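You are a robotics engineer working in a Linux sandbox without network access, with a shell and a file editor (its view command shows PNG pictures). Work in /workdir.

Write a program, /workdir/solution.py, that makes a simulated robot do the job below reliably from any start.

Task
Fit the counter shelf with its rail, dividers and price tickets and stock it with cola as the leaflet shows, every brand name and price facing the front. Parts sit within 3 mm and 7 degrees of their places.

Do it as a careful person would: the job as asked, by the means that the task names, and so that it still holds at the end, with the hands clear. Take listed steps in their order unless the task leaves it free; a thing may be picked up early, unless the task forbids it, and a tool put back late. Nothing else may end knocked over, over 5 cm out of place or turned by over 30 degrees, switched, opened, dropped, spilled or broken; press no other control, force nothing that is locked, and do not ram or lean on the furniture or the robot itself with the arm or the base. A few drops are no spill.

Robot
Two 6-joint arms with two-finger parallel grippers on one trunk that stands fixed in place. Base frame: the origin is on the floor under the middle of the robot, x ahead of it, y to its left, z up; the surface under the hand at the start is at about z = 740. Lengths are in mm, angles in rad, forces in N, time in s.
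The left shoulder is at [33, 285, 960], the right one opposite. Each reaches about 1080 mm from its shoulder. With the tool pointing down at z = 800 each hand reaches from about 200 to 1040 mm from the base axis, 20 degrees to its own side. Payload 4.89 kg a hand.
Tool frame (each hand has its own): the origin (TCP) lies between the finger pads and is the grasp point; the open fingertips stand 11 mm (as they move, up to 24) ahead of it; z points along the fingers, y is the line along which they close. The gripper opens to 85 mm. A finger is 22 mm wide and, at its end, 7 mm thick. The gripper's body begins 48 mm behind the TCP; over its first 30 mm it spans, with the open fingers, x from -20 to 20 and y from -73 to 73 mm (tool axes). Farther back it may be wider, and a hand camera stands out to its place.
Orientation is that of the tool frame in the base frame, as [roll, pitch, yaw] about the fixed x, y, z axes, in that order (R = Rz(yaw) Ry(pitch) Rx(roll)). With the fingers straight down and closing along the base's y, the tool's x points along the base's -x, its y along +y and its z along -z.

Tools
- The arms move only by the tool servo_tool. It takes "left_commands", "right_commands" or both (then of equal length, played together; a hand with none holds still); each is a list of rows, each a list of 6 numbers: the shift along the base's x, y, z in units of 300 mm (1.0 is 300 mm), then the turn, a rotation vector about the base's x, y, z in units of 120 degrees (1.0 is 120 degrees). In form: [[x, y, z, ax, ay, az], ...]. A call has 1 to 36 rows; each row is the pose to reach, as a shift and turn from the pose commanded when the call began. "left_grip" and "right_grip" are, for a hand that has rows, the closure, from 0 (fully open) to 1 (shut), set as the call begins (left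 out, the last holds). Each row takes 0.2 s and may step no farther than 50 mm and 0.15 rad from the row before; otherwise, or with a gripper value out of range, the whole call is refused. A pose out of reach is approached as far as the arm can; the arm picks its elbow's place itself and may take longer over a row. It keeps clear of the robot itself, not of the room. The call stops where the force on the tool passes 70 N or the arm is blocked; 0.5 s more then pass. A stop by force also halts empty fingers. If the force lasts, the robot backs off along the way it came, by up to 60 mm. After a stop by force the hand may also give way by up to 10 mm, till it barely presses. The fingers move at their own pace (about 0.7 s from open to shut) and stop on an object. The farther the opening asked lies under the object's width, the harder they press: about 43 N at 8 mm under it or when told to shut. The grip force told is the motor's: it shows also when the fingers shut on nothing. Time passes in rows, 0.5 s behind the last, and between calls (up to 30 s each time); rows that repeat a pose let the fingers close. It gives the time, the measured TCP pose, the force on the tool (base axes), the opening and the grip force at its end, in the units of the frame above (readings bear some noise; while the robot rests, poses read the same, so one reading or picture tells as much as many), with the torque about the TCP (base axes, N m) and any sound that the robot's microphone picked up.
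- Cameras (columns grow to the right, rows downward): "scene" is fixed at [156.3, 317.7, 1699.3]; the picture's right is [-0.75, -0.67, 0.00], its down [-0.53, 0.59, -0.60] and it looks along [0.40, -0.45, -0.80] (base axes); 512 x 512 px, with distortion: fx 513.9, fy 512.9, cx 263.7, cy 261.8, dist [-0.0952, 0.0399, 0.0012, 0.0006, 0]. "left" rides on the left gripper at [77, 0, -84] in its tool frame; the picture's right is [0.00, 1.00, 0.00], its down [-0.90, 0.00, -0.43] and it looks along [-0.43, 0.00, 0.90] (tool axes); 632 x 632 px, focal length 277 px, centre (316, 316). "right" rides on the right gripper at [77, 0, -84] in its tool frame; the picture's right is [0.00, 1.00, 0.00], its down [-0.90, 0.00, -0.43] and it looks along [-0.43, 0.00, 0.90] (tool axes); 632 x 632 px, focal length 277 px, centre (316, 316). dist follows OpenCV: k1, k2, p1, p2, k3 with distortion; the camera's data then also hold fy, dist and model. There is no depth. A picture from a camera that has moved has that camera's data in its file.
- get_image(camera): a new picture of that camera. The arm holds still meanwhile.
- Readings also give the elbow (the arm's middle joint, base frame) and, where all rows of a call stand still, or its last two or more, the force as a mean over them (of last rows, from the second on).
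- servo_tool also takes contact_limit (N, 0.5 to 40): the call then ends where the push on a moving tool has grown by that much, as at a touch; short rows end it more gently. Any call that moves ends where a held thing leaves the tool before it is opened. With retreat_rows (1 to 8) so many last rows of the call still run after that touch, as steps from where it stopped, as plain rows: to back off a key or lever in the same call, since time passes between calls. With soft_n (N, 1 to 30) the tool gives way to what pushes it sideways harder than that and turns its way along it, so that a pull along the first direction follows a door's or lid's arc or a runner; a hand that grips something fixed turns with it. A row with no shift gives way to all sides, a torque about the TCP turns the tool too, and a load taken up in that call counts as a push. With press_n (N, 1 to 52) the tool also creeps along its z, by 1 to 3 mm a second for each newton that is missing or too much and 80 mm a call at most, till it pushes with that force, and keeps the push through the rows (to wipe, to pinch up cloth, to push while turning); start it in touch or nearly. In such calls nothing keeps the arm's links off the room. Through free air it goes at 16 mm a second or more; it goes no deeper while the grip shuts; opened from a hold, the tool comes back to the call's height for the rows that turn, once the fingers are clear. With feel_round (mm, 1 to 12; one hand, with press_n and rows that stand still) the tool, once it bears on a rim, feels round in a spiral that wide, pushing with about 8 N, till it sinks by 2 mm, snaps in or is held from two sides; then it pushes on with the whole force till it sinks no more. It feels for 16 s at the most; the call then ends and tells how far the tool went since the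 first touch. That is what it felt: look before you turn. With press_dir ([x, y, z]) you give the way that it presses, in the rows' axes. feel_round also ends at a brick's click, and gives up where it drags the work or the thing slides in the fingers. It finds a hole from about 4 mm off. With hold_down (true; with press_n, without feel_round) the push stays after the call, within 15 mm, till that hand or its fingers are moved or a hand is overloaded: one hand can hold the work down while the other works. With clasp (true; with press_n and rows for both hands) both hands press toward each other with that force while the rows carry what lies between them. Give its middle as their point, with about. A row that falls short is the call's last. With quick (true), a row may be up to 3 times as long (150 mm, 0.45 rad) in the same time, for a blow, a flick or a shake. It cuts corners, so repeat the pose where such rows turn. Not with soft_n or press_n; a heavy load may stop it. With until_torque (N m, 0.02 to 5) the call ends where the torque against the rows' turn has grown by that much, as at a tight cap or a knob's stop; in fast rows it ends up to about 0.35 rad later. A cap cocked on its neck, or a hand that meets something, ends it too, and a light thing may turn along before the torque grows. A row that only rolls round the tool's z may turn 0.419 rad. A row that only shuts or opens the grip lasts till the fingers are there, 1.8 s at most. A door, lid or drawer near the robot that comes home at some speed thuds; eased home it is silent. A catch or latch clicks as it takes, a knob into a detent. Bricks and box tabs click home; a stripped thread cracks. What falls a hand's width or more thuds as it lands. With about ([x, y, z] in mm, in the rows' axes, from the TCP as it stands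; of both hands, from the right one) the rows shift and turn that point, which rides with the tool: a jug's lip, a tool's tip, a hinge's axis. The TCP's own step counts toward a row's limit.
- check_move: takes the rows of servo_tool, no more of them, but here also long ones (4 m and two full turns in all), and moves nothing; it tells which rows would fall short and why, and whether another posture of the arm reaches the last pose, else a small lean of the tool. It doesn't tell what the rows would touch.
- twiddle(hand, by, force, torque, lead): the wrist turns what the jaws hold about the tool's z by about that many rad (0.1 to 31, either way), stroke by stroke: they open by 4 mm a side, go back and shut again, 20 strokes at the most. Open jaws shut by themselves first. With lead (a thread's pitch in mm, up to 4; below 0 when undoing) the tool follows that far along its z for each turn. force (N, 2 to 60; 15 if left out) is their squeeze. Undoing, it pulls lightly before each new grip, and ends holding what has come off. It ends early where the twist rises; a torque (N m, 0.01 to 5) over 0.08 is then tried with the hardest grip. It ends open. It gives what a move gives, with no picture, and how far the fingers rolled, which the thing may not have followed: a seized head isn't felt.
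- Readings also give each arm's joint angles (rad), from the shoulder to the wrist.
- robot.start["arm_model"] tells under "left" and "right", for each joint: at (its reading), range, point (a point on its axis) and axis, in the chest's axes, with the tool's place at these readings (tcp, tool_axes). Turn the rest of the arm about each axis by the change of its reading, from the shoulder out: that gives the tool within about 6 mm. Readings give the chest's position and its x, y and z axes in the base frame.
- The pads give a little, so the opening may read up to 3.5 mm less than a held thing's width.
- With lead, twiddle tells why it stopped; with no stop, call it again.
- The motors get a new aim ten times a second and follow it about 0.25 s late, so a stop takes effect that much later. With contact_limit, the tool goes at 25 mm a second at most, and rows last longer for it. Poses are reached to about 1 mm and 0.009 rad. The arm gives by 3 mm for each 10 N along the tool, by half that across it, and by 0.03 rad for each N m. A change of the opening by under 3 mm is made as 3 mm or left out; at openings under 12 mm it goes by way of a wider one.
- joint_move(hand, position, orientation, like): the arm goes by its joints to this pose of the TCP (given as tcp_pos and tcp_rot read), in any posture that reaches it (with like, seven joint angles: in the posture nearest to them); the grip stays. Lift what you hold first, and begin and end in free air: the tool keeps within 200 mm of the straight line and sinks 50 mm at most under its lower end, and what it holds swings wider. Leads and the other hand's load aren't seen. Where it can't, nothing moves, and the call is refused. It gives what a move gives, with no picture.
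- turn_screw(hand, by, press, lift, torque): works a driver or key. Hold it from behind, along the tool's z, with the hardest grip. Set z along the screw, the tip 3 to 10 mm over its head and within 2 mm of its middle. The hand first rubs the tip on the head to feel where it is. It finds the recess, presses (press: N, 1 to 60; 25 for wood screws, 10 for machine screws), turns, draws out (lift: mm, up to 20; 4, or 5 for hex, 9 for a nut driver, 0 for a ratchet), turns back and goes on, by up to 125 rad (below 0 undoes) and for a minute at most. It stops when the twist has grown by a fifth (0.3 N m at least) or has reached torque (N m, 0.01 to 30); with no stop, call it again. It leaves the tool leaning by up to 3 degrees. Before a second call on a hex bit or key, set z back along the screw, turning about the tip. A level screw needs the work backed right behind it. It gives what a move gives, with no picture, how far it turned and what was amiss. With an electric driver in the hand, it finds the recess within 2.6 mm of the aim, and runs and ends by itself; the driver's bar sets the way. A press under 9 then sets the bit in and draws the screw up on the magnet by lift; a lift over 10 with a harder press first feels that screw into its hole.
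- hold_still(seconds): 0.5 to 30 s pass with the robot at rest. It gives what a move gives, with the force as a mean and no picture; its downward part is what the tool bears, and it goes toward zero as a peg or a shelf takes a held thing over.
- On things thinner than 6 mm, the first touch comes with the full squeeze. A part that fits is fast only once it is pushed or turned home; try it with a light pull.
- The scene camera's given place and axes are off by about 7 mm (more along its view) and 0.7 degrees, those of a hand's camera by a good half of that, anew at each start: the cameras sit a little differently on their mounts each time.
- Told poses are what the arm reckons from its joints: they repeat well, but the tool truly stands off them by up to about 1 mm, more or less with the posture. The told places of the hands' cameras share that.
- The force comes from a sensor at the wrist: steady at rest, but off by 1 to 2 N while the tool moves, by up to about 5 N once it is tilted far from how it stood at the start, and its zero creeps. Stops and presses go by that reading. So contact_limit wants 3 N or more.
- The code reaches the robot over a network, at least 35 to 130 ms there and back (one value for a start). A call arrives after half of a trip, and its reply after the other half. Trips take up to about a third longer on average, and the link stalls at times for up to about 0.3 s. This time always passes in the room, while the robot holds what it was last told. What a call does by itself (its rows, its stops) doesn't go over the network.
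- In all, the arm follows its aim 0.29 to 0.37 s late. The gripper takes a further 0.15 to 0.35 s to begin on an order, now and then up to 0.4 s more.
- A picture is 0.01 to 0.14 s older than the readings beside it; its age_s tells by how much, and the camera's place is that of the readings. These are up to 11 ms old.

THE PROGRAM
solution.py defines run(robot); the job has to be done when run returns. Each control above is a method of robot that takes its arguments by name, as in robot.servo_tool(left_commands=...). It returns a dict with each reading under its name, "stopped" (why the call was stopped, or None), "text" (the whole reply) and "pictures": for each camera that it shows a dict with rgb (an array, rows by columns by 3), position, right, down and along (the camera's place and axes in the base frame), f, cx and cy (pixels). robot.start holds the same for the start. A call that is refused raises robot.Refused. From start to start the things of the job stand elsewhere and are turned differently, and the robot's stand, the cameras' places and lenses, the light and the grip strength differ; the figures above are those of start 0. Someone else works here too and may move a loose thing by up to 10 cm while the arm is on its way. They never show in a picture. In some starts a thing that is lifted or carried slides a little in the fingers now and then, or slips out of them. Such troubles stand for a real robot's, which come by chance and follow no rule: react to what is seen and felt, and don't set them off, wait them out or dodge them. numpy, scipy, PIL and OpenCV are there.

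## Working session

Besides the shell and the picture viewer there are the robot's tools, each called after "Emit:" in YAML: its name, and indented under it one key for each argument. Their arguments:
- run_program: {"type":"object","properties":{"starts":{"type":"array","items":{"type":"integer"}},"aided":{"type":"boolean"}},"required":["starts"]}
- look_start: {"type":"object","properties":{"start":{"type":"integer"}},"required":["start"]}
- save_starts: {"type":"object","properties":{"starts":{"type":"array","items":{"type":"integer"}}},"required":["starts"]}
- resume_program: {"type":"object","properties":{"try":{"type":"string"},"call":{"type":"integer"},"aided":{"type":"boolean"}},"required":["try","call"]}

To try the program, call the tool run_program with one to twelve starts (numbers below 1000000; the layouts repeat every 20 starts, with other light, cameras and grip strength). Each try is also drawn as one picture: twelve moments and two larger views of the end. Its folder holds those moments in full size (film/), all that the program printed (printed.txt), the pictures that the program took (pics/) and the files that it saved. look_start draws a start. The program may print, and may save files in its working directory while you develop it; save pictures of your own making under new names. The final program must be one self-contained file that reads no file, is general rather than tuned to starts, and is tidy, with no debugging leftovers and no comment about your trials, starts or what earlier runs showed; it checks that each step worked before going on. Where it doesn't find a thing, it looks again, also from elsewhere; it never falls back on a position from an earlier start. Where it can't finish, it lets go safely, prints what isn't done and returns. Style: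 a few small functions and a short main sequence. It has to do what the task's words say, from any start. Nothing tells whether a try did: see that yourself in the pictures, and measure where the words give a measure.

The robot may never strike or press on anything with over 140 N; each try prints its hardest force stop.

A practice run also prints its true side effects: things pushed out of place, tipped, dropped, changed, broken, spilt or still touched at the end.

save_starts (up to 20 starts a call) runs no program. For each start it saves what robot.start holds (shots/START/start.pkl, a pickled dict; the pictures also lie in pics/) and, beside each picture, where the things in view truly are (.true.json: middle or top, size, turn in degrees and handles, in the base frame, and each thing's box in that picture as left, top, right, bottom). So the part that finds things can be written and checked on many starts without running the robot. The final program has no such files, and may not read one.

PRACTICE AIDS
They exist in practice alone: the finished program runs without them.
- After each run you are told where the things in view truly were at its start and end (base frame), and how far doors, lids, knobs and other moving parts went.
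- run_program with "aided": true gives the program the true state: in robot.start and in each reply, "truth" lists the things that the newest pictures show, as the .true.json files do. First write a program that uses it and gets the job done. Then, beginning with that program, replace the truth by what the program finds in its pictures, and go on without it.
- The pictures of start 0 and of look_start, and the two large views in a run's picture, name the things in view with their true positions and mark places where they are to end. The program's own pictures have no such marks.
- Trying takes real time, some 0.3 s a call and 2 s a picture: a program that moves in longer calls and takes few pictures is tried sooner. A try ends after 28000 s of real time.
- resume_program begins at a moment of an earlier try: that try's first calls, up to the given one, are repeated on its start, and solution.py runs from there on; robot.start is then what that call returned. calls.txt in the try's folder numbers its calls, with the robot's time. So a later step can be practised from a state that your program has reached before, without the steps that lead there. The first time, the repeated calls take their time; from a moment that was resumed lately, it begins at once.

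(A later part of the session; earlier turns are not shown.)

```bash
cd /workdir && cat dev/p5_job.py
```

```text
# ---------------------------------------------------------------- the job

Move = namedtuple("Move", "arm thing grasp goal halt")  # halt: where the thing is measured before it goes down
STEPS, TRIES = 48, 9  # in all, and for one place
REACH = np.array([(200, -750), (1150, 650)])  # where the shelf is looked for
WORK_SPACE = np.array([(-270, -700), (490, 700)])  # round the shelf: where things are looked for and the arms stay
CAMERA = np.array([[77.0, 0, -84]])


def misfit(thing, goal):
    """How far a thing is from a goal pose, as a share of what is allowed."""
    gaps = inv(goal @ thing.kind.symmetries) @ thing.pose
    return max(length(origin(gaps[0])) / 3, length(turn_of(gaps)).min() / 7, not thing.front_known)


class Counter:
    """What is known of the table and the things on it."""

    def __init__(self, robot):
        self.robot, self.arms = robot, [Arm(robot, "left"), Arm(robot, "right")]
        self.area, self.field = REACH, None
        self.shelf, self.rack, self.leaflet, self.things = None, None, None, []
        self.passed = set()

    def other(self, arm):
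        return self.arms[arm is self.arms[0]]

    def holder(self, thing):
        return next((arm for arm in self.arms if arm.held is thing), None)

    def besides(self, *skipped):
        return [t for t in [self.shelf, self.rack, self.leaflet, *self.things] if t and t.score > FAINT and t not in skipped]

    def on_shelf(self, thing):
        return (abs(origin(inv(self.shelf.pose) @ thing.pose)) < SHELF.half)[:2].all()

    def move_shelf(self, pose):
        """Takes note of the shelf's pose; what is in it goes along."""
        if not self.shelf:
            self.shelf, self.area = Thing(SHELF, pose), origin(pose)[:2] + WORK_SPACE
        for thing in self.things:
            if self.on_shelf(thing) and not self.holder(thing):
                thing.pose = pose @ inv(self.shelf.pose) @ thing.pose
        self.shelf.pose = pose

    def missing(self, kind):
        return sum(place.kind is kind for place in PLACES) - sum(thing.kind is kind for thing in self.things)

    def goal(self, place):
        return self.shelf.pose @ frame(place.position)

    def open_places(self):
        """The places still to fill, in the leaflet's order. What is newly put in has to fit with room to spare."""
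        self.passed = {place for place in PLACES for thing in self.things if thing.kind is place.kind and thing.score > FAINT
                       and not self.holder(thing) and misfit(thing, self.goal(place)) < (1 if place in self.passed else 0.7)}
        return [place for place in PLACES if place not in self.passed]

    def room(self, arm, skipped=None, alone=False):
        return Room(arm, self.besides(skipped, arm.held), self.area, None if alone else self.other(arm))

    def go(self, arm, end):
        """Takes a hand to a pose by a free way; tells whether there was one."""
        load = apply(inv(arm.grasp.pose), arm.held.kind.load) if arm.held else None
        room = self.room(arm)
        way = room.allows(end[None], arm.opening, 3) and room.way(arm.aim, end, arm.opening, load)
        arm.follow(way or [])
        return bool(way)

    def park(self, arm):
        """Takes a hand to its rest pose; while there is no free way, it edges back or outwards."""
        for _ in range(5):
            try:
                if length(origin(arm.aim - arm.rest)) < 5 or self.go(arm, arm.rest):
                    return
                arm.move(backed(arm.aim, 25), contact_limit=10)
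            except Blocked:
                arm.move(frame(30 * arm.side * Y) @ arm.aim, contact_limit=10)
        raise Trouble(f"the {arm.name} arm has no way back")

    def look(self, arm):
        picture = self.robot.get_image(camera=arm.name)["pictures"][arm.name]
        return View(picture, arm, arm.parts()[:1] + self.other(arm).parts())

    def visit(self, arm, poses):
        """Pictures from those of the poses that a hand gets to."""
        for pose in poses:
            with suppress(Blocked):
                if self.go(arm, pose):
                    yield self.look(arm)


# ---------------------------------------------------------------- finding the things

def tour(counter, poses_for):
    """Pictures by each free hand from those of its poses that it gets to; a loaded hand stays where it is."""
    views = []
    for arm in counter.arms:
        if arm.held:
            views.append(counter.look(arm))
        else:
            views += counter.visit(arm, poses_for(arm.side))
            counter.park(arm)
    return views


def over_table(side):
    return frame(np.array([(430, 330 * side, 1150), (560, 90 * side, 1150), (720, 340 * side, 1150)]) + RANDOM.uniform(-15, 15, 3)) @ DOWN


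def elsewhere(side):
    spots = np.array([(520, 500 * side, 1080), (800, 450 * side, 1080), (760, 180 * side, 1130), (480, 60 * side, 1060)])
    return frame(spots + RANDOM.uniform(-50, 50, spots.shape)) @ spin(RANDOM.uniform(-90, 90, len(spots))) @ DOWN


def over_shelf(shelf, side):
    return shelf.pose @ np.array([frame((-215, 60 * side, 260), (0, -20, 0)), frame((-60, 0, 280)),
                                  frame((-20, 50 * side, 280), (0, 0, 90)), frame((-20, 50 * side, 280), (0, 0, -90))]) @ DOWN


def find_shelf(counter, views):
    """Finds the shelf and looks at it from close by. Till the things are known, this sets the cameras right too."""
    if not counter.things:
        counter.shelf, counter.area = None, REACH
        for arm in counter.arms:
            arm.mount = np.eye(4)
    if not (counter.shelf and fit(SHELF, counter.shelf.pose, views, counter.things, RESTING)[1] > 0.45):
        poses = search(SHELF, frame(TABLE * UP) @ spin(RANDOM.uniform(-20, 20, 3000)), views, [], counter.area)
        near = [counter.shelf.pose] if counter.shelf else []
        pose, support = best(fit(SHELF, pose, views, counter.things, RESTING, reach=12) for pose in near + poses)
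        if support < 0.3:
            raise Trouble("the shelf is not in view")
        counter.move_shelf(pose)
    views += tour(counter, lambda side: over_shelf(counter.shelf, side))
    for reach in (12, 4):
        pose, support = fit(SHELF, counter.shelf.pose, views, counter.things, RESTING, reach=reach, arms=[] if counter.things else counter.arms)
        counter.move_shelf(pose)
    if support < (0.4 if counter.things else 0.5):
        raise Trouble("the shelf is not where it seemed")


def survey(counter):
    """Looks the table over and finds every thing on it; for what is missing it looks from elsewhere too."""
    views = tour(counter, over_table)
    find_shelf(counter, views)
    doubtful = [thing for thing in counter.things if not confirmed(counter, thing, views)]
    counter.things = [thing for thing in counter.things if thing not in doubtful]
    for attempt in range(3):
        for kind in KINDS:
            find_missing(counter, kind, views, [thing for thing in doubtful if thing.kind is kind])
        find_leaflet(counter, views)
        if counter.leaflet and len(counter.things) == len(PLACES) or attempt == 2:
            break
        views += tour(counter, elsewhere)
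    if counter.field is None:
        counter.field = np.percentile([origin(t.pose)[:2] for t in [counter.shelf, *counter.things]], [0, 100], axis=0)


def confirmed(counter, thing, views):
    """Whether a thing is held, hidden by others, or about where it was. In the shelf, a faint fit does not move it."""
    if thing.score < FAINT or counter.holder(thing):
        return bool(counter.holder(thing))
    pose, (right, due) = thing.pose, count_marks(thing.shape, thing.pose, views, counter.besides(thing))
    if due < 60 or measure(counter, thing, views) > CLEAR:
        return True
    if counter.on_shelf(thing) and right > 0.5 * due:
        thing.pose, thing.score = pose, 1.0
    return thing.score > CLEAR


def find_leaflet(counter, views):
    """The leaflet stands behind the shelf; it is pale up to its border and not beyond."""
    if counter.leaflet and fit(LEAFLET, counter.leaflet.pose, views, counter.things, 0 * RESTING)[1] > 0.5:
        return
    poses = counter.shelf.pose @ frame(RANDOM.uniform((130, -300, 0), (430, 300, 0), (5000, 3))) @ spin(RANDOM.uniform(-15, 15, 5000))
    contrast = match(LEAFLET, poses, views) - match(ROUND_LEAFLET, poses, views)
    pose, support = best(fit(LEAFLET, pose, views, counter.things, RESTING, reach=12) for pose in poses[np.argsort(-contrast)[:8]])
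    if support > 0.45:
        counter.leaflet = Thing(LEAFLET, pose)


def rack_under(rail):
    """The rail stands in the rack's hindmost slot."""
    return Thing(RACK, max(rail.pose @ FLIPS[:2], key=lambda p: p[0, 0]) @ frame((-36, 0, TABLE - rail.pose[2, 3])))


def judge(counter, thing, pose, views, freedom, pivot=None):
    """Fits a thing from a rough pose; gives the pose and how well it agrees with the pictures."""
    others = counter.besides(thing)
    pose, support = fit(thing.shape, pose, views, others, freedom, pivot)
    return pose, support * match(thing.shape, pose, views, others)


def best(fits):
    return max(fits, key=lambda pose_and_score: pose_and_score[1], default=(None, 0))


def apart(thing, pose, other):
    """How far a thing's corners lie apart in two poses."""
    return length(apply(pose - other, thing.shape.corners)).max()


def fits_in_hand(counter, thing, views, hand):
    """The best fits of a held thing: as only slid down, and as turned between the pads too."""
    slid = frame(np.outer(np.linspace(0, -SLIDE, 4), UP)) @ thing.pose
    turned = frame(origin(slid - thing.pose))[:, None] @ hand @ spin([0, -8, 8], Y) @ inv(hand) @ thing.pose
    free = [judge(counter, thing, pose, views, PINCHED, hand) for pose in turned.reshape(-1, 4, 4)]
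    return (best(judge(counter, thing, pose, views, SLID, frame(origin(hand))) for pose in slid),
            max(free, key=lambda fitted: fitted[1] - length(turn_of(inv(thing.pose) @ fitted[0])) / 120))


def fits_at_rest(counter, thing, views):
    """The best fits of a thing that is not held: as standing or lying flat, and as leaning in any way."""
    free = best(judge(counter, thing, pose, views, LOOSE) for pose in (thing.pose, *climb(thing.shape, thing.pose[None], views, True)))
    starts = [thing.pose, free[0]]
    if not (thing.front_known or thing.shape.round):
        starts.append(thing.pose @ spin(90, X))
    return best(judge(counter, thing, thing.shape.settled(pose), views, RESTING) for pose in starts), free


def measure(counter, thing, views):
    """Measures a thing near its last pose, by the plainest fit that explains the pictures; gives its score."""
    arm = counter.holder(thing)
    plain, free = fits_in_hand(counter, thing, views, arm.pose) if arm else fits_at_rest(counter, thing, views)
    enough = 0.8 if arm and not thing.kind.artwork else 0.55
    agreed = plain[1] > enough * free[1] or plain[1] > FAINT and apart(thing, plain[0], free[0]) < 3.5
    pose, score = plain if agreed else free
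    thing.score = 1.0 if arm else score
    if score > FAINT:
        thing.pose = thing.shape.unspun(pose, thing.pose)
        if thing.kind.artwork:
            read_front(counter, thing, views)
    return score


def read_front(counter, thing, views):
    """Turns a thing's pose so that its front is where the print shows."""
    artwork = thing.kind.artwork
    either_end = thing.kind is COLA_CAN and not thing.front_known and (fallen(thing) or counter.holder(thing))
    flips = FLIPS[:3:2] if either_end else FLIPS[:1]
    odds = np.concatenate([read_artwork(artwork, thing.pose @ flip, views, counter.besides(thing)) for flip in flips])
    turns = (flips[:, None] @ artwork.turns).reshape(-1, 4, 4)
    turn = turns[odds.argmax()]
    lead = odds.max() - odds[length(turn_of(inv(turn) @ turns)) > 20].max()
    if lead > 5 or not thing.front_known:
        thing.pose, thing.front_known = thing.pose @ turn, lead > 5
    return lead


def overlaps(thing, others):
    core = apply(thing.pose, thing.kind.load * (1 - np.minimum(1, 8 / thing.shape.half)))
    return inside(core, others, 1).mean() > 0.15


def find_missing(counter, kind, views, doubtful):
    """Searches for the things of a kind that are not known: standing ones first, then fallen ones, then faint ones."""
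    in_rack = counter.rack and not kind.shape.round
    first_area = origin(counter.rack.pose)[:2] + [(-120, -230), (120, 230)] if in_rack else counter.area
    for tilts, levels, area in (([0], [0 if kind.shape.round else 8], first_area), ([0, 90, 90], LEVELS, counter.area),
                                (range(0, 180), LEVELS, counter.area)):
        if not counter.missing(kind):
            return
        poses = spin(RANDOM.uniform(0, 360, 4000)) @ spin(RANDOM.choice(tilts, 4000), X if kind is DIVIDER else Y)
        tilting = len(tilts) > 3
        poses = search(kind.shape, kind.shape.grounded(poses, RANDOM.choice(levels, 4000)), views, counter.besides(), area, tilting)
        fits = [judge(counter, Thing(kind.shape, pose), pose, views, LOOSE if tilting else RESTING) for pose in poses]
        for pose, score in sorted(fits, key=lambda f: -f[1]):
            thing = Thing(kind.shape, pose, kind)
            if score > 0.8 * FAINT and fits_in(counter, thing):
                if measure(counter, thing, views) > CLEAR:
                    adopt(counter, thing)
                else:
                    doubtful.append(thing)
    for thing in sorted(doubtful, key=lambda t: -t.score - 0.03 * t.front_known):
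        if thing.score > FAINT:
            adopt(counter, thing)


def fits_in(counter, thing):
    """Whether a thing is wanted, lies on the table, and is not one of the known ones."""
    on_table = within(origin(thing.pose)[:2], *counter.area) and -4 < thing.shape.height(thing.pose) < 105
    return counter.missing(thing.kind) and on_table and not overlaps(thing, counter.things)


def adopt(counter, thing):
    if fits_in(counter, thing):
        counter.things.append(thing)
        if thing.kind is RAIL and not counter.rack:
            counter.rack = rack_under(thing)


def viewpoints(counter, arm, thing, front):
    """Hand poses from which a thing shows well, the best first; front is the side that matters most."""
    bearing, tilt, distance = np.array(list(product(range(0, 360, 15), (30, 15), (210, 280)))).T
    poses = frame(origin(thing.pose)) @ spin(bearing) @ spin(-tilt, Y) @ DOWN @ frame(np.c_[0.5 * distance - 20, 0 * tilt, -distance])
    poses = poses[arm.posture(poses).reached]
    marks, others = thing.shape.marks, counter.besides(thing) + counter.other(arm).parts()

    def worth(pose):
        eye = apply(pose, CAMERA)[0]
        shown = facing(eye, thing.pose, marks.point, marks.normal).clip(0) * ~hidden(eye, apply(thing.pose, marks.point), others)
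        sight = eye - origin(thing.pose)
        return shown.sum() * (2 + unit(sight) @ front) / np.sqrt(length(sight)) * RANDOM.uniform(1, 1.1)

    return sorted(poses, key=worth, reverse=True)


def watch(counter, arm, thing, front=-X):
< truncated lines 310-328 >
...ime."""
    before = counter.shelf.pose
    pose, support = fit(SHELF, before, views, counter.things, 0.3 * RESTING)
    if support < 0.4:
        raise Trouble("the shelf has moved")
    counter.move_shelf(pose)
    return pose @ inv(before)


def notice_changes(counter, view):
    """Raises Trouble if a picture shows that a thing on the table has gone from its spot."""
    for thing in counter.things:
        if not counter.holder(thing) and not counter.on_shelf(thing):
            right, due = count_marks(thing.shape, thing.pose, [view], counter.besides(thing))
            if due > 50 and right < 0.3 * due:
                raise Trouble(f"a {thing.kind.name} has moved")


# ---------------------------------------------------------------- choosing a move

def options_for(counter, arm, thing, goals):
    """The moves at which an arm reaches a thing and a goal for it, with their costs; tried ones cost more."""
    grasps = Grasps(*(np.array([column]) for column in arm.grasp)) if arm.held else thing.kind.grasps
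    picks, puts = thing.pose @ grasps.pose, goals[:, None] @ grasps.pose
    start, end = arm.posture(picks), arm.posture(puts)
    lever = length((grasps.pinch @ thing.pose[:3, :3].T)[:, :2]) * thing.shape.round
    cost = (grasps.cost + tilt_of(picks, -1) + tilt_of(puts, -1) + 10 * abs(puts[..., 0, 1]) * thing.shape.round + 4 * puts[..., 0, 0]
            + 0.02 * (abs(start.roll) + abs(end.roll) + length(origin(picks) - arm.base))
            + 0.03 * length(origin(backed(puts, 240)) - arm.base) + RANDOM.uniform(0, 2, puts.shape[:2]) - 200 * bool(arm.held))
    cost += 6 * sum((length(apply(tools, CAMERA) - arm.tried) < 40).sum(-1) for tools in (picks, puts))
    return [(cost[g, k], k, Move(arm, thing, select(grasps, k), goals[g], None)) for g, k in np.argwhere(start.reached & end.reached & (lever < 65))]


def plan(counter, thing, goals, lift, arms):
    """The plainest move by which one of the arms gets a thing to one of the goals, or None."""
    rooms = {arm: counter.room(arm, thing, alone=True) for arm in arms}
    beside = {arm: counter.room(arm, thing, alone=not counter.other(arm).held) for arm in arms}
    margin, failures = 3 if thing.shape.round else 0, {}
    for _, number, move in sorted((o for arm in arms for o in options_for(counter, arm, thing, goals)), key=lambda o: o[0]):
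        arm, _, grasp, goal, _ = move
        tool, load = thing.pose @ grasp.pose, apply(inv(grasp.pose), thing.kind.load)
        if (arm, number) not in failures:
            failures[arm, number] = 0 if arm.held or beside[arm].allows_grip(tool, grasp, margin) else np.inf
        if failures[arm, number] >= 3 or not rooms[arm].allows_grip(goal @ grasp.pose, grasp, margin):
            continue
        halts = frame([(-12, 0, lift), (0, 0, lift)]) @ goal
        for halt in islice((h for h in halts if rooms[arm].allows((h @ grasp.pose)[None], grasp.width, 3, load)), 1):
            if rooms[arm].way(tool, halt @ grasp.pose, grasp.width, load):
                arm.tried = np.r_[arm.tried, apply(tool, CAMERA), apply(goal @ grasp.pose, CAMERA)]
                return move._replace(halt=halt)
            failures[arm, number] += 1
        if sum(count for count in failures.values() if count < np.inf) > 12:
            break
    return None


def free_spots(counter, thing, posed):
    """Poses for a thing, tilted like posed, on bare parts of the table within easy reach."""
    (near, right), (_, left) = counter.field
    grid = np.array(list(product(np.arange(near + 40, near + 400, 30), np.arange(right, left + 1, 30), [TABLE + 15])))
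    gaps = counter.room(counter.arms[0], thing).tree.query(grid)[0].clip(0, 140)
    spots = grid[np.argsort(0.2 * length(grid - origin(thing.pose)) - gaps)[:12]]
    poses = frame(spots)[:, None] @ spin(np.arange(0, 360, 30)) @ frame(-origin(posed)) @ posed
    return thing.shape.grounded(poses.reshape(-1, 4, 4), 0)


def resting_poses(thing, holder):
    """How a thing may be put down to be gripped anew: upright, or else the way it is, but never on its head."""
    poses = [np.eye(4)] * bool(thing.kind.artwork) + [thing.shape.settled(thing.pose)]
    if thing.shape.round and tilt_of(poses[1]) > 100:
        return poses[:1] + [spin(90, Y) @ spin(roll) for roll in range(0, 360, 30) if holder]
    return poses


def hand_over_poses(thing):
    """Poses in the air in which one hand can hold a long plate by its edges and the other by its faces."""
    lengthwise = spin(90 * (thing.kind is RAIL))
    return (frame((560, 0, 1040), [(45, 0, 0), (-45, 0, 0)])[:, None] @ lengthwise @ FLIPS).reshape(-1, 4, 4)


def candidates(counter, place):
    """The things that may go to a place: first those that are held or astray, then all, the nearest first."""
    held = [arm.held for arm in counter.arms if arm.held]
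    things = [t for t in counter.things if t.kind is place.kind and not any(misfit(t, counter.goal(p)) < 1 for p in counter.passed)]
    things.sort(key=lambda t: length(origin(t.pose - counter.goal(place))))
    return [held] if held else [[t for t in things if counter.on_shelf(t) or fallen(t)], things]


def fallen(thing):
    return tilt_of(thing.pose @ thing.kind.symmetries).min() > 10


# ---------------------------------------------------------------- making a move

def take(counter, move):
    """Grips a thing on the table or in the other hand, checking on the way in that it is still there."""
    arm, thing, grasp = move[:3]
    giver = counter.holder(thing)
    if not giver:
        counter.park(counter.other(arm))
    arm.open(grasp.width + grasp.spare)
    if not counter.go(arm, backed(thing.pose @ grasp.pose)):
        raise Trouble(f"there is no way to the {thing.kind.name}")
    view = counter.look(arm)
    notice_changes(counter, view)
    pose, support = fit(thing.shape, thing.pose, [view], counter.besides(thing), 0.3 * RESTING, reach=12)
    if support < 0.25:
        raise Trouble(f"the {thing.kind.name} has moved")
    thing.pose = pose
    arm.move(backed(pose @ grasp.pose, 45))
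    if arm.creep(pose @ grasp.pose) > 3:
        raise Trouble(f"the fingers met something at the {thing.kind.name}")
    arm.close(thing, grasp)
    if giver:
        release(giver)
        counter.park(giver)


def release(arm):
    arm.open(arm.grasp.width + arm.grasp.spare)
    arm.move(backed(arm.aim), 20)


def carry(counter, move):
    """Brings a thing over its goal and measures how it sits in the hand; gives the pictures."""
    arm, thing = move[:2]
    if not arm.held:
        take(counter, move)
    if not counter.go(arm, move.halt @ arm.grasp.pose):
        raise Trouble(f"there is no way for the {thing.kind.name}")
    views = watch(counter, counter.other(arm), thing) + [counter.look(arm)]
    if measure(counter, thing, views) < FAINT:
        raise Trouble(f"the {thing.kind.name} does not show in the hand")
    arm.hold(thing, arm.grasp)
    return views


def slide_in(arm, goal, wall, lean, height):
    """Starts a plate between two walls: it feels for one, levels out there and backs off a little."""
    half = arm.held.shape.half
    axis, corner = np.cross(wall, UP), half @ abs(wall) * wall - half[2] * UP
    entry = frame(height * UP - 3 * wall + origin(goal), -lean * axis) @ frame(-origin(goal)) @ goal
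    arm.move(entry @ arm.grasp.pose, 5)
    arm.line_up(entry)
    arm.feel(wall)
    corner = corner + origin(arm.held.pose)
    arm.move(frame(corner - 1.5 * wall, lean * axis) @ frame(-corner) @ arm.aim, 2)


def lower(arm, goal):
    """Brings the held thing to just over a goal."""
    near = frame(16 * UP) @ goal
    arm.move(raised(goal @ arm.grasp.pose, arm.aim[2, 3]), 15)
    if arm.creep(near @ arm.grasp.pose) < 3:
        arm.line_up(near)


def set_down(counter, arm, goal):
    """Sets the held thing down gently, lets go, and gives pictures of it."""
    thing, helper = arm.held, counter.other(arm)
    if arm.creep(frame((goal[2, 3] - thing.pose[2, 3] - 3) * UP) @ arm.aim) > 9:
        arm.move(frame(30 * UP) @ arm.aim, 10)
        raise Trouble(f"the {thing.kind.name} does not go down")
    release(arm)
    thing.pose = goal
    views = [counter.look(helper), counter.look(arm)]
    counter.park(helper)
    return views


def check(counter, thing, views, goal, allowed):
    if measure(counter, thing, views) < FAINT or misfit(thing, goal) > allowed:
        raise Trouble(f"the {thing.kind.name} is not where it was put")


def sits_well(counter, move):
    """Whether a carried thing sits in the hand about as planned; if not, the other hand makes room."""
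    gap = inv(move.halt) @ move.thing.pose
    well = length(turn_of(gap)) < 10 and length(origin(gap)) < 12
    if not well:
        counter.park(counter.other(move.arm))
    return well


def put_in(counter, move):
    arm, thing = move[:2]
    views = carry(counter, move)
    goal = locate_shelf(counter, views) @ move.goal
    if sits_well(counter, move):
        if thing.kind is RAIL:
            slide_in(arm, goal, counter.shelf.pose[:3, 1], 2.5, 41.5)
        elif thing.kind is DIVIDER:
            slide_in(arm, goal, counter.shelf.pose[:3, 0], 0, 54)
        else:
            lower(arm, goal)
        views = set_down(counter, arm, goal)
        check(counter, thing, views, locate_shelf(counter, views) @ goal, 0.7)


def put_aside(counter, move):
    carry(counter, move)
    if sits_well(counter, move):
        lower(move.arm, move.goal)
        check(counter, move.thing, set_down(counter, move.arm, move.goal), move.goal, 3)


def drags(counter, thing):
    """Level shifts that take a thing to where it lies free, those that meet the least on their way first."""
    points, others = apply(thing.pose, thing.shape.skin[::3]) + 2.5 * UP, counter.besides(thing)
    room, touching, shifts = counter.room(counter.arms[0], thing), inside(points, others, 1).sum(), {}
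    for direction in (counter.shelf.pose @ spin(np.arange(0, 360, 3)))[:, :3, 0]:
        met = []
        for distance in range(10, 400, 10):
            moved = points + distance * direction
            met.append(inside(moved, others, 1).sum())
            if met[-1] > touching + 30 or not within(moved[:, :2], *counter.area + [[25], [-25]]).all():
                break
            if distance > 30 and room.tree.query(moved)[0].min() > 22:
                shifts[tuple(distance * direction)] = distance + 3 * sum(met)
                break
    return np.array(sorted(shifts, key=shifts.get))


def drag(counter, thing):
    """Slides a fallen plate out of a tight spot under the shut fingertips; tells whether there was a way."""
    face = np.eye(3)[thing.shape.half.argmin()]
    if abs(thing.pose[2, :3] @ face) < 0.85:
        return False
    for shift, arm, turn in product(drags(counter, thing)[:8], counter.arms, (0, 90, -90, 45, -45)):
        lead = 0.2 * thing.shape.half * (1 - face) * (unit(shift) @ thing.pose[:3, :3])
        tool = frame(apply(thing.pose, lead[None])[0] + (fingertip(0) + 6) * UP, turn * UP) @ DOWN
        way = np.r_[arm.line(backed(tool), tool, 12), arm.line(tool, frame(shift) @ tool, 12)]
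        if counter.room(arm, thing, alone=True).allows(way, 0, 0):
            counter.park(counter.other(arm))
            arm.open(0)
            if counter.go(arm, backed(tool)):
                arm.creep(backed(tool, -8), 4)
                with suppress(Blocked):
                    arm.servo(np.r_[[arm.aim] * 4, arm.line(arm.aim, frame(shift) @ arm.aim, 13)], press_n=6)
                arm.move(backed(arm.aim))
                thing.pose = frame(shift) @ thing.pose
                examine(counter, thing)
                return True
    return False


def regrip(counter, thing):
    """Brings a thing to where it can be gripped anew; tells whether there was such a move."""
    holder = counter.holder(thing)
    arms = [holder] if holder else counter.arms
    move = not thing.kind.artwork and plan(counter, thing, hand_over_poses(thing), 0, arms)
    if move and (not holder or apart(thing, thing.pose, move.halt) > 30):
        carry(counter, move)
        return True
    for posed in resting_poses(thing, holder):
        move = plan(counter, thing, free_spots(counter, thing, posed), SLIDE + 15, arms)
        if move:
            put_aside(counter, move)
            return True
    return not holder and not thing.shape.round and drag(counter, thing)


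def advance(counter, place):
    """Brings a thing to a place, or at least a step nearer to that."""
    for things in candidates(counter, place):
        for thing in things:
            if not counter.holder(thing) and (fallen(thing) or not thing.front_known):
                examine(counter, thing)
            move = plan(counter, thing, counter.goal(place) @ thing.kind.symmetries, thing.kind.lift, counter.arms)
            if move:
                return put_in(counter, move)
        if any(regrip(counter, thing) for thing in things):
            return None
    for thing in things:
        thing.score = 0
    raise Trouble(f"no {place.kind.name} is where it can be gripped")


def withdraw(counter):
    """Takes the empty hands away from the things."""
    for arm in sorted(counter.arms, key=lambda arm: arm.opening < 80):
        if not arm.held:
            if arm.opening < 80:
                arm.open(min(85, arm.opening + 20))
                arm.move(backed(arm.aim, 30), 15, contact_limit=10)
            counter.park(arm)
            arm.open(85)


def give_up(counter):
    """Lowers what is still held till it rests, and clears the hands."""
    for arm in counter.arms:
        with suppress(Trouble):
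            if arm.held and not (arm.held.kind.artwork and regrip(counter, arm.held) and not arm.held):
                arm.creep(frame(-arm.held.shape.height(arm.held.pose) * UP) @ arm.aim)
                release(arm)
    with suppress(Trouble):
        withdraw(counter)


def next_place(counter, tries):
    """The first open place that is still worth a try and takes what the hands hold, or None."""
    held = [arm.held.kind for arm in counter.arms if arm.held]
    return next((place for place in counter.open_places() if tries[place] < TRIES and held in ([], [place.kind])), None)


def run(robot):
    counter, tries, must_look = Counter(robot), dict.fromkeys(PLACES, 0), True
    for _ in range(STEPS):
        try:
            if must_look:
                withdraw(counter)
                survey(counter)
            place = next_place(counter, tries)
            if place:
                tries[place] += 1
                advance(counter, place)
            elif must_look:
                break
            must_look = not place
        except (Trouble, robot.Refused) as trouble:
            print(f"Looking again: {trouble}.")
            must_look = True
    give_up(counter)
    undone = [f"{place.kind.name} at {place.position[:2]}" for place in counter.open_places()]
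    print("Not done: " + ", ".join(undone) if undone else "The shelf is fitted and stocked.")
```

```bash
cd /workdir && sed -n 305,332p dev/p5_job.py && cat dev/p3_vision.py
```

```text
    return sorted(poses, key=worth, reverse=True)


def watch(counter, arm, thing, front=-X):
    """A picture of a thing by a free hand, from the best place that it gets to."""
    if arm.opening < 80:
        arm.open(85)
    room = counter.room(arm)
    poses = (pose for pose in viewpoints(counter, arm, thing, front) if room.allows(pose[None], 85, 15))
    return list(islice(counter.visit(arm, islice(poses, 8)), 1))


def examine(counter, thing):
    """Looks at a thing from several sides."""
    arm = counter.arms[int(thing.pose[1, 3] < 0)]
    counter.park(counter.other(arm))
    views = [view for side in spin([180, 60, -60])[:, :3, 0] for view in watch(counter, arm, thing, 1.9 * side)]
    if views and measure(counter, thing, views) < FAINT:
        raise Trouble(f"the {thing.kind.name} has moved")


def locate_shelf(counter, views):
    """Measures the shelf anew and gives its shift since the last time."""
    before = counter.shelf.pose
    pose, support = fit(SHELF, before, views, counter.things, 0.3 * RESTING)
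    if support < 0.4:
        raise Trouble("the shelf has moved")


# ---------------------------------------------------------------- seeing
# A tint is log(red / green) + j log(blue / green); a hue is its angle, span and least strength.

TABLE_TINT = 0.26 - 0.32j
HUES = {RED: (-6, 22, 0.5), YELLOW: (-78, 14, 0.7), GREEN: (-120, 25, 0.35), BLUE: (125, 26, 0.25), PURPLE: (58, 38, 0.22)}

# The ways in which a fit may move a thing: the error expected along and about three axes.
RESTING, SLID = np.array([(10, 10, 0, 0, 0, 5), (0.3, 0.3, 10, 0, 0, 0)])
PINCHED, LOOSE = np.array([(10, 10, 10, 0, 5, 0), (10, 10, 10, 5, 5, 5)])


def hidden(eye, points, things):
    """Which points lie behind one of the things."""
    behind = np.zeros(len(points), bool)
    for thing in things:
        start = apply(inv(thing.pose), eye[None])
        rays = (apply(inv(thing.pose), points) - start)[:, None] + 1e-9
        a, b = (thing.shape.low - 1.5 - start) / rays, (thing.shape.high + 1.5 - start) / rays
        enter, leave = np.minimum(a, b).max(-1), np.maximum(a, b).min(-1)
        behind |= ((0 < enter) & (enter < leave) & (enter < 1)).any(-1)
    return behind


def facing(eye, poses, points, normals):
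    """The cosines at which a model's surface points are seen."""
    return dot(unit(apply(inv(poses), eye[None]) - points), normals)


class View:
    """A hand camera's picture, sorted into colours, with the place it was taken from."""

    def __init__(self, picture, arm, robot_parts):
        axes = np.array([picture[name] for name in ("right", "down", "along")]).T
        self.arm, self.told = arm, frame(picture["position"], turn_of(axes))
        self.focal, self.centre = picture["f"], np.array([picture["cx"], picture["cy"]]) - 0.5
        self.rgb = cv2.GaussianBlur(picture["rgb"].astype(np.float32), (0, 0), 0.7)
        self.robot_parts = robot_parts
        cells = np.stack(np.meshgrid(*[np.arange(2, n, 4) for n in self.rgb.shape[1::-1]]), -1)
        free = ~hidden(self.eye, self.rays(cells.reshape(-1, 2), 1000), robot_parts[:1]).reshape(cells.shape[:2])
        free = np.pad(free[1:-1, 1:-1], 1).repeat(4, 0).repeat(4, 1)
        self.colours = (self.sort_colours(free) * free).astype(np.uint8)

    def sort_colours(self, free):
        """A bit for each colour that a pixel has. A camera's first picture of the table top sets its balance."""
        log = np.log(self.rgb + 8)
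        tint, light = log[..., 0] - log[..., 1] + 1j * (log[..., 2] - log[..., 1]), log.mean(-1)
        if self.arm.balance is None:
            rays = self.rays(np.argwhere(free)[:, ::-1], 1) - self.eye
            free = free.copy()
            free[free] = within((self.eye + rays * (TABLE - self.eye[2]) / rays[:, 2:])[:, :2], (480, -500), (1000, 500))
            table = free & (abs(tint - (0.21 - 0.21j)) < 0.18)
            self.arm.balance = np.median(tint[table].real) + 1j * np.median(tint[table].imag), np.median(light[table])
        tint, light = tint - self.arm.balance[0] + TABLE_TINT, light - self.arm.balance[1]
        masks = {colour: (abs(np.angle(tint * np.exp(-1j * np.radians(hue)), deg=True)) < span) & (abs(tint) > strength)
                 for colour, (hue, span, strength) in HUES.items()}
        masks[PALE] = (abs(tint) < 0.27) & (light > -0.5)
        masks[DARK] = (light < -0.5) & ~masks[PURPLE]
        return ANY + sum(colour * mask for colour, mask in masks.items())

    @property
    def eye(self):
        return origin(self.told @ self.arm.mount)

    def rays(self, pixels, depth):
        return apply(self.told @ self.arm.mount, np.c_[(pixels - self.centre) / self.focal, np.ones(len(pixels))] * depth)

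    def project(self, points, nudge=np.eye(4)):
        camera = self.told @ self.arm.mount @ nudge
        seen = (points - origin(camera)) @ camera[:3, :3]
        return seen[..., :2] / np.maximum(seen[..., 2:], 1) * self.focal + self.centre

    def shows(self, colours, pixels):
        """Whether pixels have the colours, and whether they show more than the camera's own hand."""
        cell = np.rint(pixels).astype(int)
        bits = self.colours[cell[..., 1].clip(0, len(self.rgb) - 1), cell[..., 0].clip(0, self.rgb.shape[1] - 1)]
        return (bits & colours) > 0, bits > 0

    def sees(self, points, others):
        return self.shows(ANY, self.project(points))[0] & ~hidden(self.eye, points, self.robot_parts[1:] + others)


def count_marks(shape, poses, views, others=None):
    """For each pose, how many surface points show their colour, and how many should."""
    marks, points = shape.marks, apply(poses, shape.marks.point)
    right = due = 0
    for view in views:
        value, seen = view.shows(marks.colour, view.project(points))
        seen &= facing(view.eye, poses, marks.point, marks.normal) > 0.25
        if others is not None:
            seen &= view.sees(points, others)
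        right, due = right + (value & seen).sum(-1), due + seen.sum(-1)
    return right, due


def match(shape, poses, views, others=None):
    right, due = count_marks(shape, poses, views, others)
    return right / (due + 10)


def find_edges(view, colours, pixels, outward, reach):
    """How far out, in pixels, each colour really ends; NaN where it has no edge within reach."""
    offsets = np.arange(-reach - 2, reach + 2.1, 0.5)
    lines = (pixels[:, None] + outward[:, None] * offsets[:, None]).astype(np.float32)
    profile, inside = cv2.remap(view.rgb, lines, None, cv2.INTER_LINEAR), view.shows(colours[:, None], lines)[0]
    slope = length(profile[:, 2:] - profile[:, :-2])
    before, here, after = slope[:, 2:-4], slope[:, 3:-3], slope[:, 4:-2]
    score = np.sqrt(here) * inside[:, :-8] * (1 - 0.7 * inside[:, 8:]) * ((here >= before) & (here > after) & (here > 5))
    best = (score * np.exp(-0.5 * (offsets[4:-4] / reach) ** 2)).argmax(1)
    score, before, here, after = (a[np.arange(len(best)), best] for a in (score, before, here, after))
    return np.where(score > 0, offsets[4 + best] + 0.25 * (after - before) / (2 * here - before - after + 1e-9), np.nan)


def trace(shape, pose, view, others, reach, nudge):
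    """The outline points that a view should show, the pixels where they are, and the outward directions."""
    own, beyond = (facing(view.eye, pose, shape.edges.point, n) for n in (shape.edges.normal, shape.edges.beyond))
    edges = select(shape.edges, (own > shape.edges.limit) & (beyond <= shape.edges.limit))
    edges = select(edges, view.sees(apply(pose, edges.point), others))
    pixels, onward = (view.project(apply(pose, p), nudge) for p in (edges.point, edges.point + edges.along))
    outward = unit(onward - pixels)[:, ::-1] * [-1, 1]
    if len(pixels):
        pixels = pixels + outward * find_edges(view, edges.colour, pixels, outward, reach)[:, None]
    return edges.point, pixels, outward


def fit(shape, pose, views, others, freedom, pivot=None, reach=8, arms=()):
    """Moves a shape till its outline lies on the pictures' edges; gives the pose and the share that does.

    freedom is meant about the pivot, or else the shape's middle. The camera mounts of arms are solved for as well.
    """
    pivot = frame(origin(pose)) if pivot is None else pivot
    scale = np.r_[freedom, [4, 4, 4, 0.4, 0.4, 0.4] * len(arms)]
    guess = np.zeros(len(scale))

    def unpack(values):
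        moved, *nudges = frame(*(values * scale).reshape(-1, 2, 3).swapaxes(0, 1))
        return pivot @ moved @ inv(pivot) @ pose, [nudges[arms.index(v.arm)] if arms else np.eye(4) for v in views]

    def misses(values):
        moved, nudges = unpack(values)
        return np.concatenate([dot(view.project(apply(moved, points), nudge) - pixels, outward)
                               for view, nudge, (points, pixels, outward) in zip(views, nudges, traces)])

    for reach in (reach, reach, max(3, reach // 2), 3, 2):
        moved, nudges = unpack(guess)
        traces = [trace(shape, moved, view, others, reach, nudge) for view, nudge in zip(views, nudges)]
        base, miss = guess, misses(guess)
        slopes = np.nan_to_num([(misses(guess + step) - miss) / 0.01 for step in 0.01 * np.eye(len(scale))])
        miss = np.nan_to_num(miss)
        for _ in range(6):
            weighted = slopes / (1 + ((miss + (guess - base) @ slopes) * 4 / reach) ** 2) / 2
            guess = np.linalg.solve(weighted @ slopes.T + np.eye(len(scale)), weighted @ (base @ slopes - miss))
    support = (abs(misses(guess)) < 1).sum() / (len(miss) + 10)
    moved, nudges = unpack(guess)
    for arm, nudge in {view.arm: nudge for view, nudge in zip(views, nudges)}.items():
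        arm.mount = arm.mount @ nudge
    return shape.unspun(moved, pose), support


def climb(shape, poses, views, tilting):
    """Jiggles rough poses into ones whose colours match better."""
    wobble = np.r_[1, 1, tilting, np.array([tilting, tilting, 1]) * 70 / shape.half.max()]
    for size in np.geomspace(14, 1.5, 10 + 8 * tilting):
        steps = RANDOM.normal(size=(len(poses), 16, 6)) * wobble * size * RANDOM.integers(2, size=(len(poses), 16, 6))
        steps[:, 0] = 0
        tries = frame(origin(poses)[:, None] + steps[..., :3], steps[..., 3:]) @ frame(-origin(poses))[:, None] @ poses[:, None]
        poses = tries[np.arange(len(tries)), match(shape, tries, views).argmax(1)]
    return poses


def best_apart(shape, poses, views, most):
    """The best matching poses that lie well apart."""
    kept, rest = [], poses[np.argsort(-match(shape, poses, views))]
    while len(rest) and len(kept) < most:
        kept.append(rest[0])
        rest = rest[length(origin(rest) - origin(rest[0])) > 12 + 0.4 * shape.half.min()]
    return np.array(kept)


def within(points, low, high):
    return ((points > low) & (points < high)).all(-1)


def inside(points, things, margin):
    """Which points lie in one of the things."""
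    return np.any([within(apply(inv(t.pose), points)[:, None], t.shape.low - margin, t.shape.high + margin).any(-1) for t in things]
                  + [np.zeros(len(points))], 0)


def colour_rays(view, colour, height, area):
    """Rays through the pixels of a colour over an area, but not through patches that spread far beyond it, like a wall."""
    patches = cv2.connectedComponents(view.colours & int(colour))[1]
    rays, patch = view.rays(np.argwhere(patches)[:, ::-1], 1) - view.eye, patches[patches > 0]
    rays /= np.minimum(rays[:, 2:], -0.01)
    over = within((view.eye + rays * (height - view.eye[2]))[:, :2], *area)
    return rays[over & (np.bincount(patch, over) > 0.3 * np.bincount(patch))[patch]]


def colour_spots(colour, heights, views, others, area):
    """For each height, a point over the area that has the colour from most sides and is in no known thing; or NaN."""
    spots = np.full((len(heights), 3), np.nan)
    for view in RANDOM.choice(views, 3 * len(views)):
        rays = colour_rays(view, colour, heights.min(), area)
        rows = np.flatnonzero(np.isnan(spots[:, 0]) & (RANDOM.random(len(spots)) < 0.3))
        if len(rays):
            points = view.eye + RANDOM.choice(rays, len(rows)) * (heights[rows, None] - view.eye[2])
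            value, seen = np.sum([other.shows(colour, other.project(points)) for other in views], 0)
            good = (value > np.maximum(1, 0.3 * seen)) & ~inside(points, others, 3)
            spots[rows[good]] = points[good]
    return spots


def search(shape, poses, views, others, area, tilting=False):
    """Shifts poses sideways onto the shape's colour; gives those that match best."""
    colour = shape.edges.colour[0]
    marks = apply(poses, RANDOM.choice(shape.marks.point[shape.marks.colour == colour], (len(poses), 1)))[:, 0]
    shifts = colour_spots(colour, marks[:, 2], views, others, area) - marks
    found = ~np.isnan(shifts[:, 0])
    if not found.any():
        return []
    poses = best_apart(shape, frame(shifts[found]) @ poses[found], views, 40)
    return list(best_apart(shape, climb(shape, poses, views, tilting), views, 12))


def read_artwork(artwork, pose, views, others):
    """The log odds for each of the turns that it brings the thing's front onto the print."""
    odds, points = np.zeros(len(artwork.turns)), apply(pose, artwork.points)
    for view in views:
        cosine = facing(view.eye, pose, artwork.points, artwork.normals)
        seen = cosine > 0.2
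        seen[seen] = view.sees(points[seen], others)
        if seen.sum() > 200:
            red = cv2.remap(view.rgb, view.project(points[None, seen]).astype(np.float32), None, cv2.INTER_LINEAR)[0, :, 0]
            shading = np.linalg.qr(np.c_[cosine[seen] ** 0, cosine[seen]])[0]
            rows = np.vstack([red, artwork.patterns[:, seen]])
            rows = unit(rows - rows @ shading @ shading.T)
            detail = cosine[seen].sum() * (200 / max(200, length(view.eye - origin(pose)))) ** 2
            odds -= detail / 20 * (np.log(1 - (rows[1:] @ rows[0]).clip(0, 0.95) ** 2) + 0.2 * length(rows[1:]))
    return odds
```

```bash
cd /workdir && ls && ls runs 2>/dev/null | tail -5; cat dev/mk.sh dev/tail.py dev/x_drop.py /tmp/cfg.py dev/lg3.sh dev/t45.py dev/t30.py dev/ed.py
```

```text
all.txt
dev
pics
runs
shots
solution.py
start0
021_start44
021_start47
021_start48
021_start51
021_start53
#!/bin/bash
cd /workdir; cat dev/p[1-5]_*.py dev/tail.py "$@" > solution.py; python -c "import solution" && wc -l solution.py


# ================================================================ DEV TAIL
import pickle as _pk, time as _tm, traceback as _tb, zlib as _zl
_T0 = _tm.time(); np.set_printoptions(suppress=True, linewidth=200)
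_LOGFILE = 'log.txt'
_P = None
def _log(*a):
    print('[%d %.0fs %.0fs]' % (_P.n if _P else 0, _P.clock if _P else 0, _tm.time() - _T0), *a, file=open(_LOGFILE, 'a'))
def _show(p): return '%s r%s' % (origin(p).round(1), turn_of(p).round(1))
class _Proxy:
    def __init__(s, robot, record=True):
        s.r = robot; s.start = robot.start; s.Refused = robot.Refused; s.n = 0; s.clock = 0; s.truth = list(robot.start.get('truth') or [])
        s.f = open('calls.pkl', 'wb') if record else None
        if s.f: _pk.dump(('start', {}, robot.start), s.f)
    def __getattr__(s, name):
        def call(**kw):
            rep = getattr(s.r, name)(**kw); s.n += 1; s.clock = rep.get('clock', s.clock)
            if rep.get('truth'): s.truth = rep['truth']
            if s.f: _pk.dump((name, kw, rep), s.f); s.f.flush()
            if rep.get('stopped'): 'changed by as much' in rep['stopped'] or _log('  stopped:', rep['stopped'][:120])
            return rep
        return call
def _err(thing):
    name = thing.kind.name.split()[0] if thing.kind else 'counter'
    ts = [t for t in _P.truth if name in t['name']]
    if not ts: return ''
    c = origin(thing.pose) + (50 * UP if name == 'counter' else 0)
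    t = min(ts, key=lambda t: length(np.subtract(t['centre'], c)))
    yaw = np.degrees(np.arctan2(thing.pose[1, 0], thing.pose[0, 0])) - t['yaw'] - (0 if name == 'divider' else 90)
    m = 180 if name in ('rail', 'divider') else 360
    return 'ERR %s yaw %.1f tilt %.1f/%s' % ((c - t['centre']).round(1), (yaw + m / 2) % m - m / 2, tilt_of(thing.pose), t['tilt'])
def _wrap(name, after=None, before=None):
    f = globals()[name]
    def g(*a, **k):
        if before: before(*a, **k)
        r = f(*a, **k)
        if after: after(r, *a, **k)
        return r
    globals()[name] = g
_View = View.__init__
def _vinit(s, picture, *a):
    _View(s, picture, *a); s.raw = picture['rgb']; s.n = _P.n if _P else 0
View.__init__ = _vinit
_last = {}
_wrap('fit', lambda r, *a, **k: _last.update(support=r[1]))
_wrap('read_front', lambda r, *a: _last.update(label='lead %.0f' % r))
_wrap('judge', lambda r, *a: _last.setdefault('scores', []).append((round(float(_last['support']), 2), round(float(r[1]), 2))))
_wrap('measure', lambda r, c, t, v, *a: _log('  measure', t.kind.name, '%.2f' % r if r > FAINT else 'False', _show(t.pose), [s[1] for s in _last.get('scores', [])][:5], _last.get('label', ''), len(v), _err(t)), lambda *a: _last.clear())
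_wrap('locate_shelf', lambda r, c, v: _log('  shelf', _show(c.shelf.pose), '%.2f' % _last['support'], _err(c.shelf)))
_wrap('find_leaflet', lambda r, c, v: _log('  leaflet', c.leaflet and _show(c.leaflet.pose), '%.2f' % _last['support']))
_wrap('survey', lambda r, c: _log('SURVEYED', _show(c.shelf.pose), _err(c.shelf), [_show(a.mount) for a in c.arms], len(c.things), 'things', [round(float(min([misfit(t, c.goal(p)) for t in c.things if t.kind is p.kind] + [9])), 2) for p in PLACES]), lambda c: _log('SURVEY'))
_wrap('plan', lambda r, c, t, *a: _log('PLAN', t.kind.name, _show(t.pose), r and (r.arm.name, 'tilts %d %d' % (tilt_of(t.pose @ r.grasp.pose, -1), tilt_of(r.goal @ r.grasp.pose, -1)), float(r.grasp.width), _show(r.goal))))
_wrap('take', lambda r, c, m: _log('  taken', _show(m.thing.pose), '%.2f' % _last['support'], m.arm.opening, _err(m.thing)))
_wrap('put_in', lambda r, c, m: _log('PUT', m.thing.kind.name, bool(m.arm.held) and 'STILL HELD' or '', [round(float(misfit(m.thing, c.goal(p))), 2) for p in PLACES if p.kind is m.thing.kind and length(origin(c.goal(p) - m.thing.pose)) < 30]))
_wrap('put_aside', lambda r, c, m: _log('ASIDE', m.thing.kind.name))
_wrap('drag', lambda r, c, t: _log('PLAN DRAG', r, _show(t.pose)))
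_wrap('examine', None, lambda c, t: _log('EXAMINE', t.kind.name))
_line_up = Arm.line_up
def _lu(s, pose):
    f = lambda: '%s %s' % (origin((pose - s.held.pose) @ frame(-s.held.shape.half[2] * UP)).round(1), turn_of(pose @ inv(s.held.pose)).round(1))
    a, n = f(), _P.n; _line_up(s, pose); _log('  line_up', a, '->', f(), _P.n - n)
Arm.line_up = _lu
_Trouble = Trouble.__init__
def _tinit(s, *a):
    _Trouble(s, *a); _log('TROUBLE', *a, 'support %.2f' % _last.get('support', -1))
Trouble.__init__ = _tinit
_run = run
def run(robot, record=True):
    global _P
    _P = _Proxy(robot, record)
    try: _run(_P)
    except Exception:
        _log(_tb.format_exc()); raise
    _log('END')

# ---- drop harness
_R = np.random.default_rng()
_servo, _take, _next = Arm.servo, take, next_place
_left = {}
def take(counter, move):
    giver = counter.holder(move.thing); _take(counter, move); k = move.thing.kind.name
    _left.setdefault(k, _DROPS.get(k, 0))
    move.arm.drop_in = None
    if _left[k] and not giver and not fallen(move.thing) and not getattr(counter, 'dirty', 0):
        _left[k] -= 1; move.arm.drop_in = int(_R.integers(*_ROWS)); counter.dirty = 1
_put = put_in
def put_in(counter, move):
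    _put(counter, move); counter.dirty = 0
def _drop_servo(s, poses, **o):
    n = getattr(s, 'drop_in', None)
    if s.held and n is not None:
        if n >= len(poses) and not o: s.drop_in -= len(poses); return _servo(s, poses, **o)
        s.drop_in = None
        if o: return _servo(s, poses, **o)
        if n: _servo(s, poses[:n])
        g = s.grasp; _log('DROP', s.held.kind.name, _show(s.held.pose))
        _servo(s, poses[n:n + 2], **{s.name + '_grip': max(0, 1 - (g.width + 16) / 85.3)})
        _servo(s, np.array([s.aim] * 3), **{s.name + '_grip': min(1, 1 - (g.width - g.squeeze) / 85.3)})
        return _servo(s, poses[n + 2:], **o) if len(poses) > n + 2 else False
    return _servo(s, poses, **o)
Arm.servo = _drop_servo
def next_place(counter, tries):
    for i, p in enumerate(PLACES):
        if i not in _ONLY: tries[p] = 99
    return _next(counter, tries)
TRIES = 7
_DROPS={'rail':1,'divider':1,'can':1,'bottle':1,'yellow ticket':1,'green ticket':1}; _ROWS=(2,7); _ONLY=[0,1,4,6,12,13]
#!/bin/bash
# events after the n-th drop: RUN name count width
./lg2.sh $1 400 | sed -E 's/^([0-9]+) [0-9]+s/\1/; s/\[[0-9., ]+\] (lead|[0-9]+ ERR)/\1/; s/stopped: .*//; s/ support .*//' | awk -v k="DROP $2" 'index($0,k){f=1} f' | grep -v -E '^[0-9]+ *$' | uniq | head -$3 | cut -c1-${4:-150}
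exec(open("/workdir/dev/t30.py").read().split("if __name__")[0])
for run,lo,hi,k in eval(sys.argv[1]):
    c,V,odd=scene(run,lo,hi,k); print(run,odd[0]); c.things=[t for t in c.things if length(origin(t.pose)-odd[0]['centre'])>10]
    t=time.time(); find_missing(c,KD[k],V,[]); print(show(c.things[-1].pose),time.time()-t)
    th=c.things[-1]; th.front_known=True; pl=[p for p in PLACES if p.kind is th.kind][0]
    for _ in range(3):
        m=plan(c,th,c.goal(pl)@th.kind.symmetries,th.kind.lift,c.arms)
exec(open("/workdir/dev/ev.py").read())
def scene(run,lo,hi,fallen_kind):
    C,c=state(run,None); mounts(run,c); ns=[i for i,x in enumerate(C) if x[0]=='get_image']
    first=[next(i for i in ns if C[i][1]['camera']==h) for h in('left','right')]
    V=[v for v in views_of(C,c,first+[i for i in ns if lo<=i<=hi]) if v.n>=lo]
    w=world(int(run.split('start')[1])%20); c.shelf,c.rack,c.area,c.field=w.shelf,w.rack,w.area,w.field; T={}
    for i in ns:
        if lo<=i<=hi:
            for t in C[i][2]['truth']: T[t['name'],tuple(np.round(np.array(t['centre'])/8))]=t
    odd=[]
    for t in T.values():
        k=kind(t)
        if k in KD and t['tilt']<3:
            if all(length(origin(u.pose)-t['centre'])>12 for u in c.things): c.things.append(Thing(KD[k].shape,tpose(t),KD[k])); c.things[-1].front_known=True
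        elif k in KD: odd.append(t)
    find_leaflet(c,V); _P.truth=odd or _P.truth
    for a in c.arms: a.pose=a.aim=a.rest; a.opening=85
    return c,V,odd
if __name__=='__main__':
  print({k:len(v.grasps.pose) for k,v in KD.items()})
  for run,lo,hi,k in [('016_start6',56,100,'divider'),('016_start9',56,100,'divider')]:
    c,V,odd=scene(run,lo,hi,k); print(odd[0]); find_missing(c,KD[k],V,[]); th=c.things[-1]
    t=time.time(); print(plan(c,th,hand_over_poses(th),0,c.arms) is not None,[s.round() for s in drags(c,th)[:6]],time.time()-t)
    print(show(c.shelf.pose),show(c.rack.pose),len(th.shape.skin))
def sub(p,a,b):
    s=open(p).read(); assert s.count(a)==1,(p,a,s.count(a)); open(p,'w').write(s.replace(a,b))
def between(p,a,b,new):
    s=open(p).read(); assert s.count(a)==1,(p,a,s.count(a)); i=s.index(a); j=s.index(b,i+1) if b else len(s); open(p,'w').write(s[:i]+new+s[j:])
P1,P2,P3,P4,P5=['/workdir/dev/'+f for f in('p1_geom.py','p2_models.py','p3_vision.py','p4_arm.py','p5_job.py')]
```

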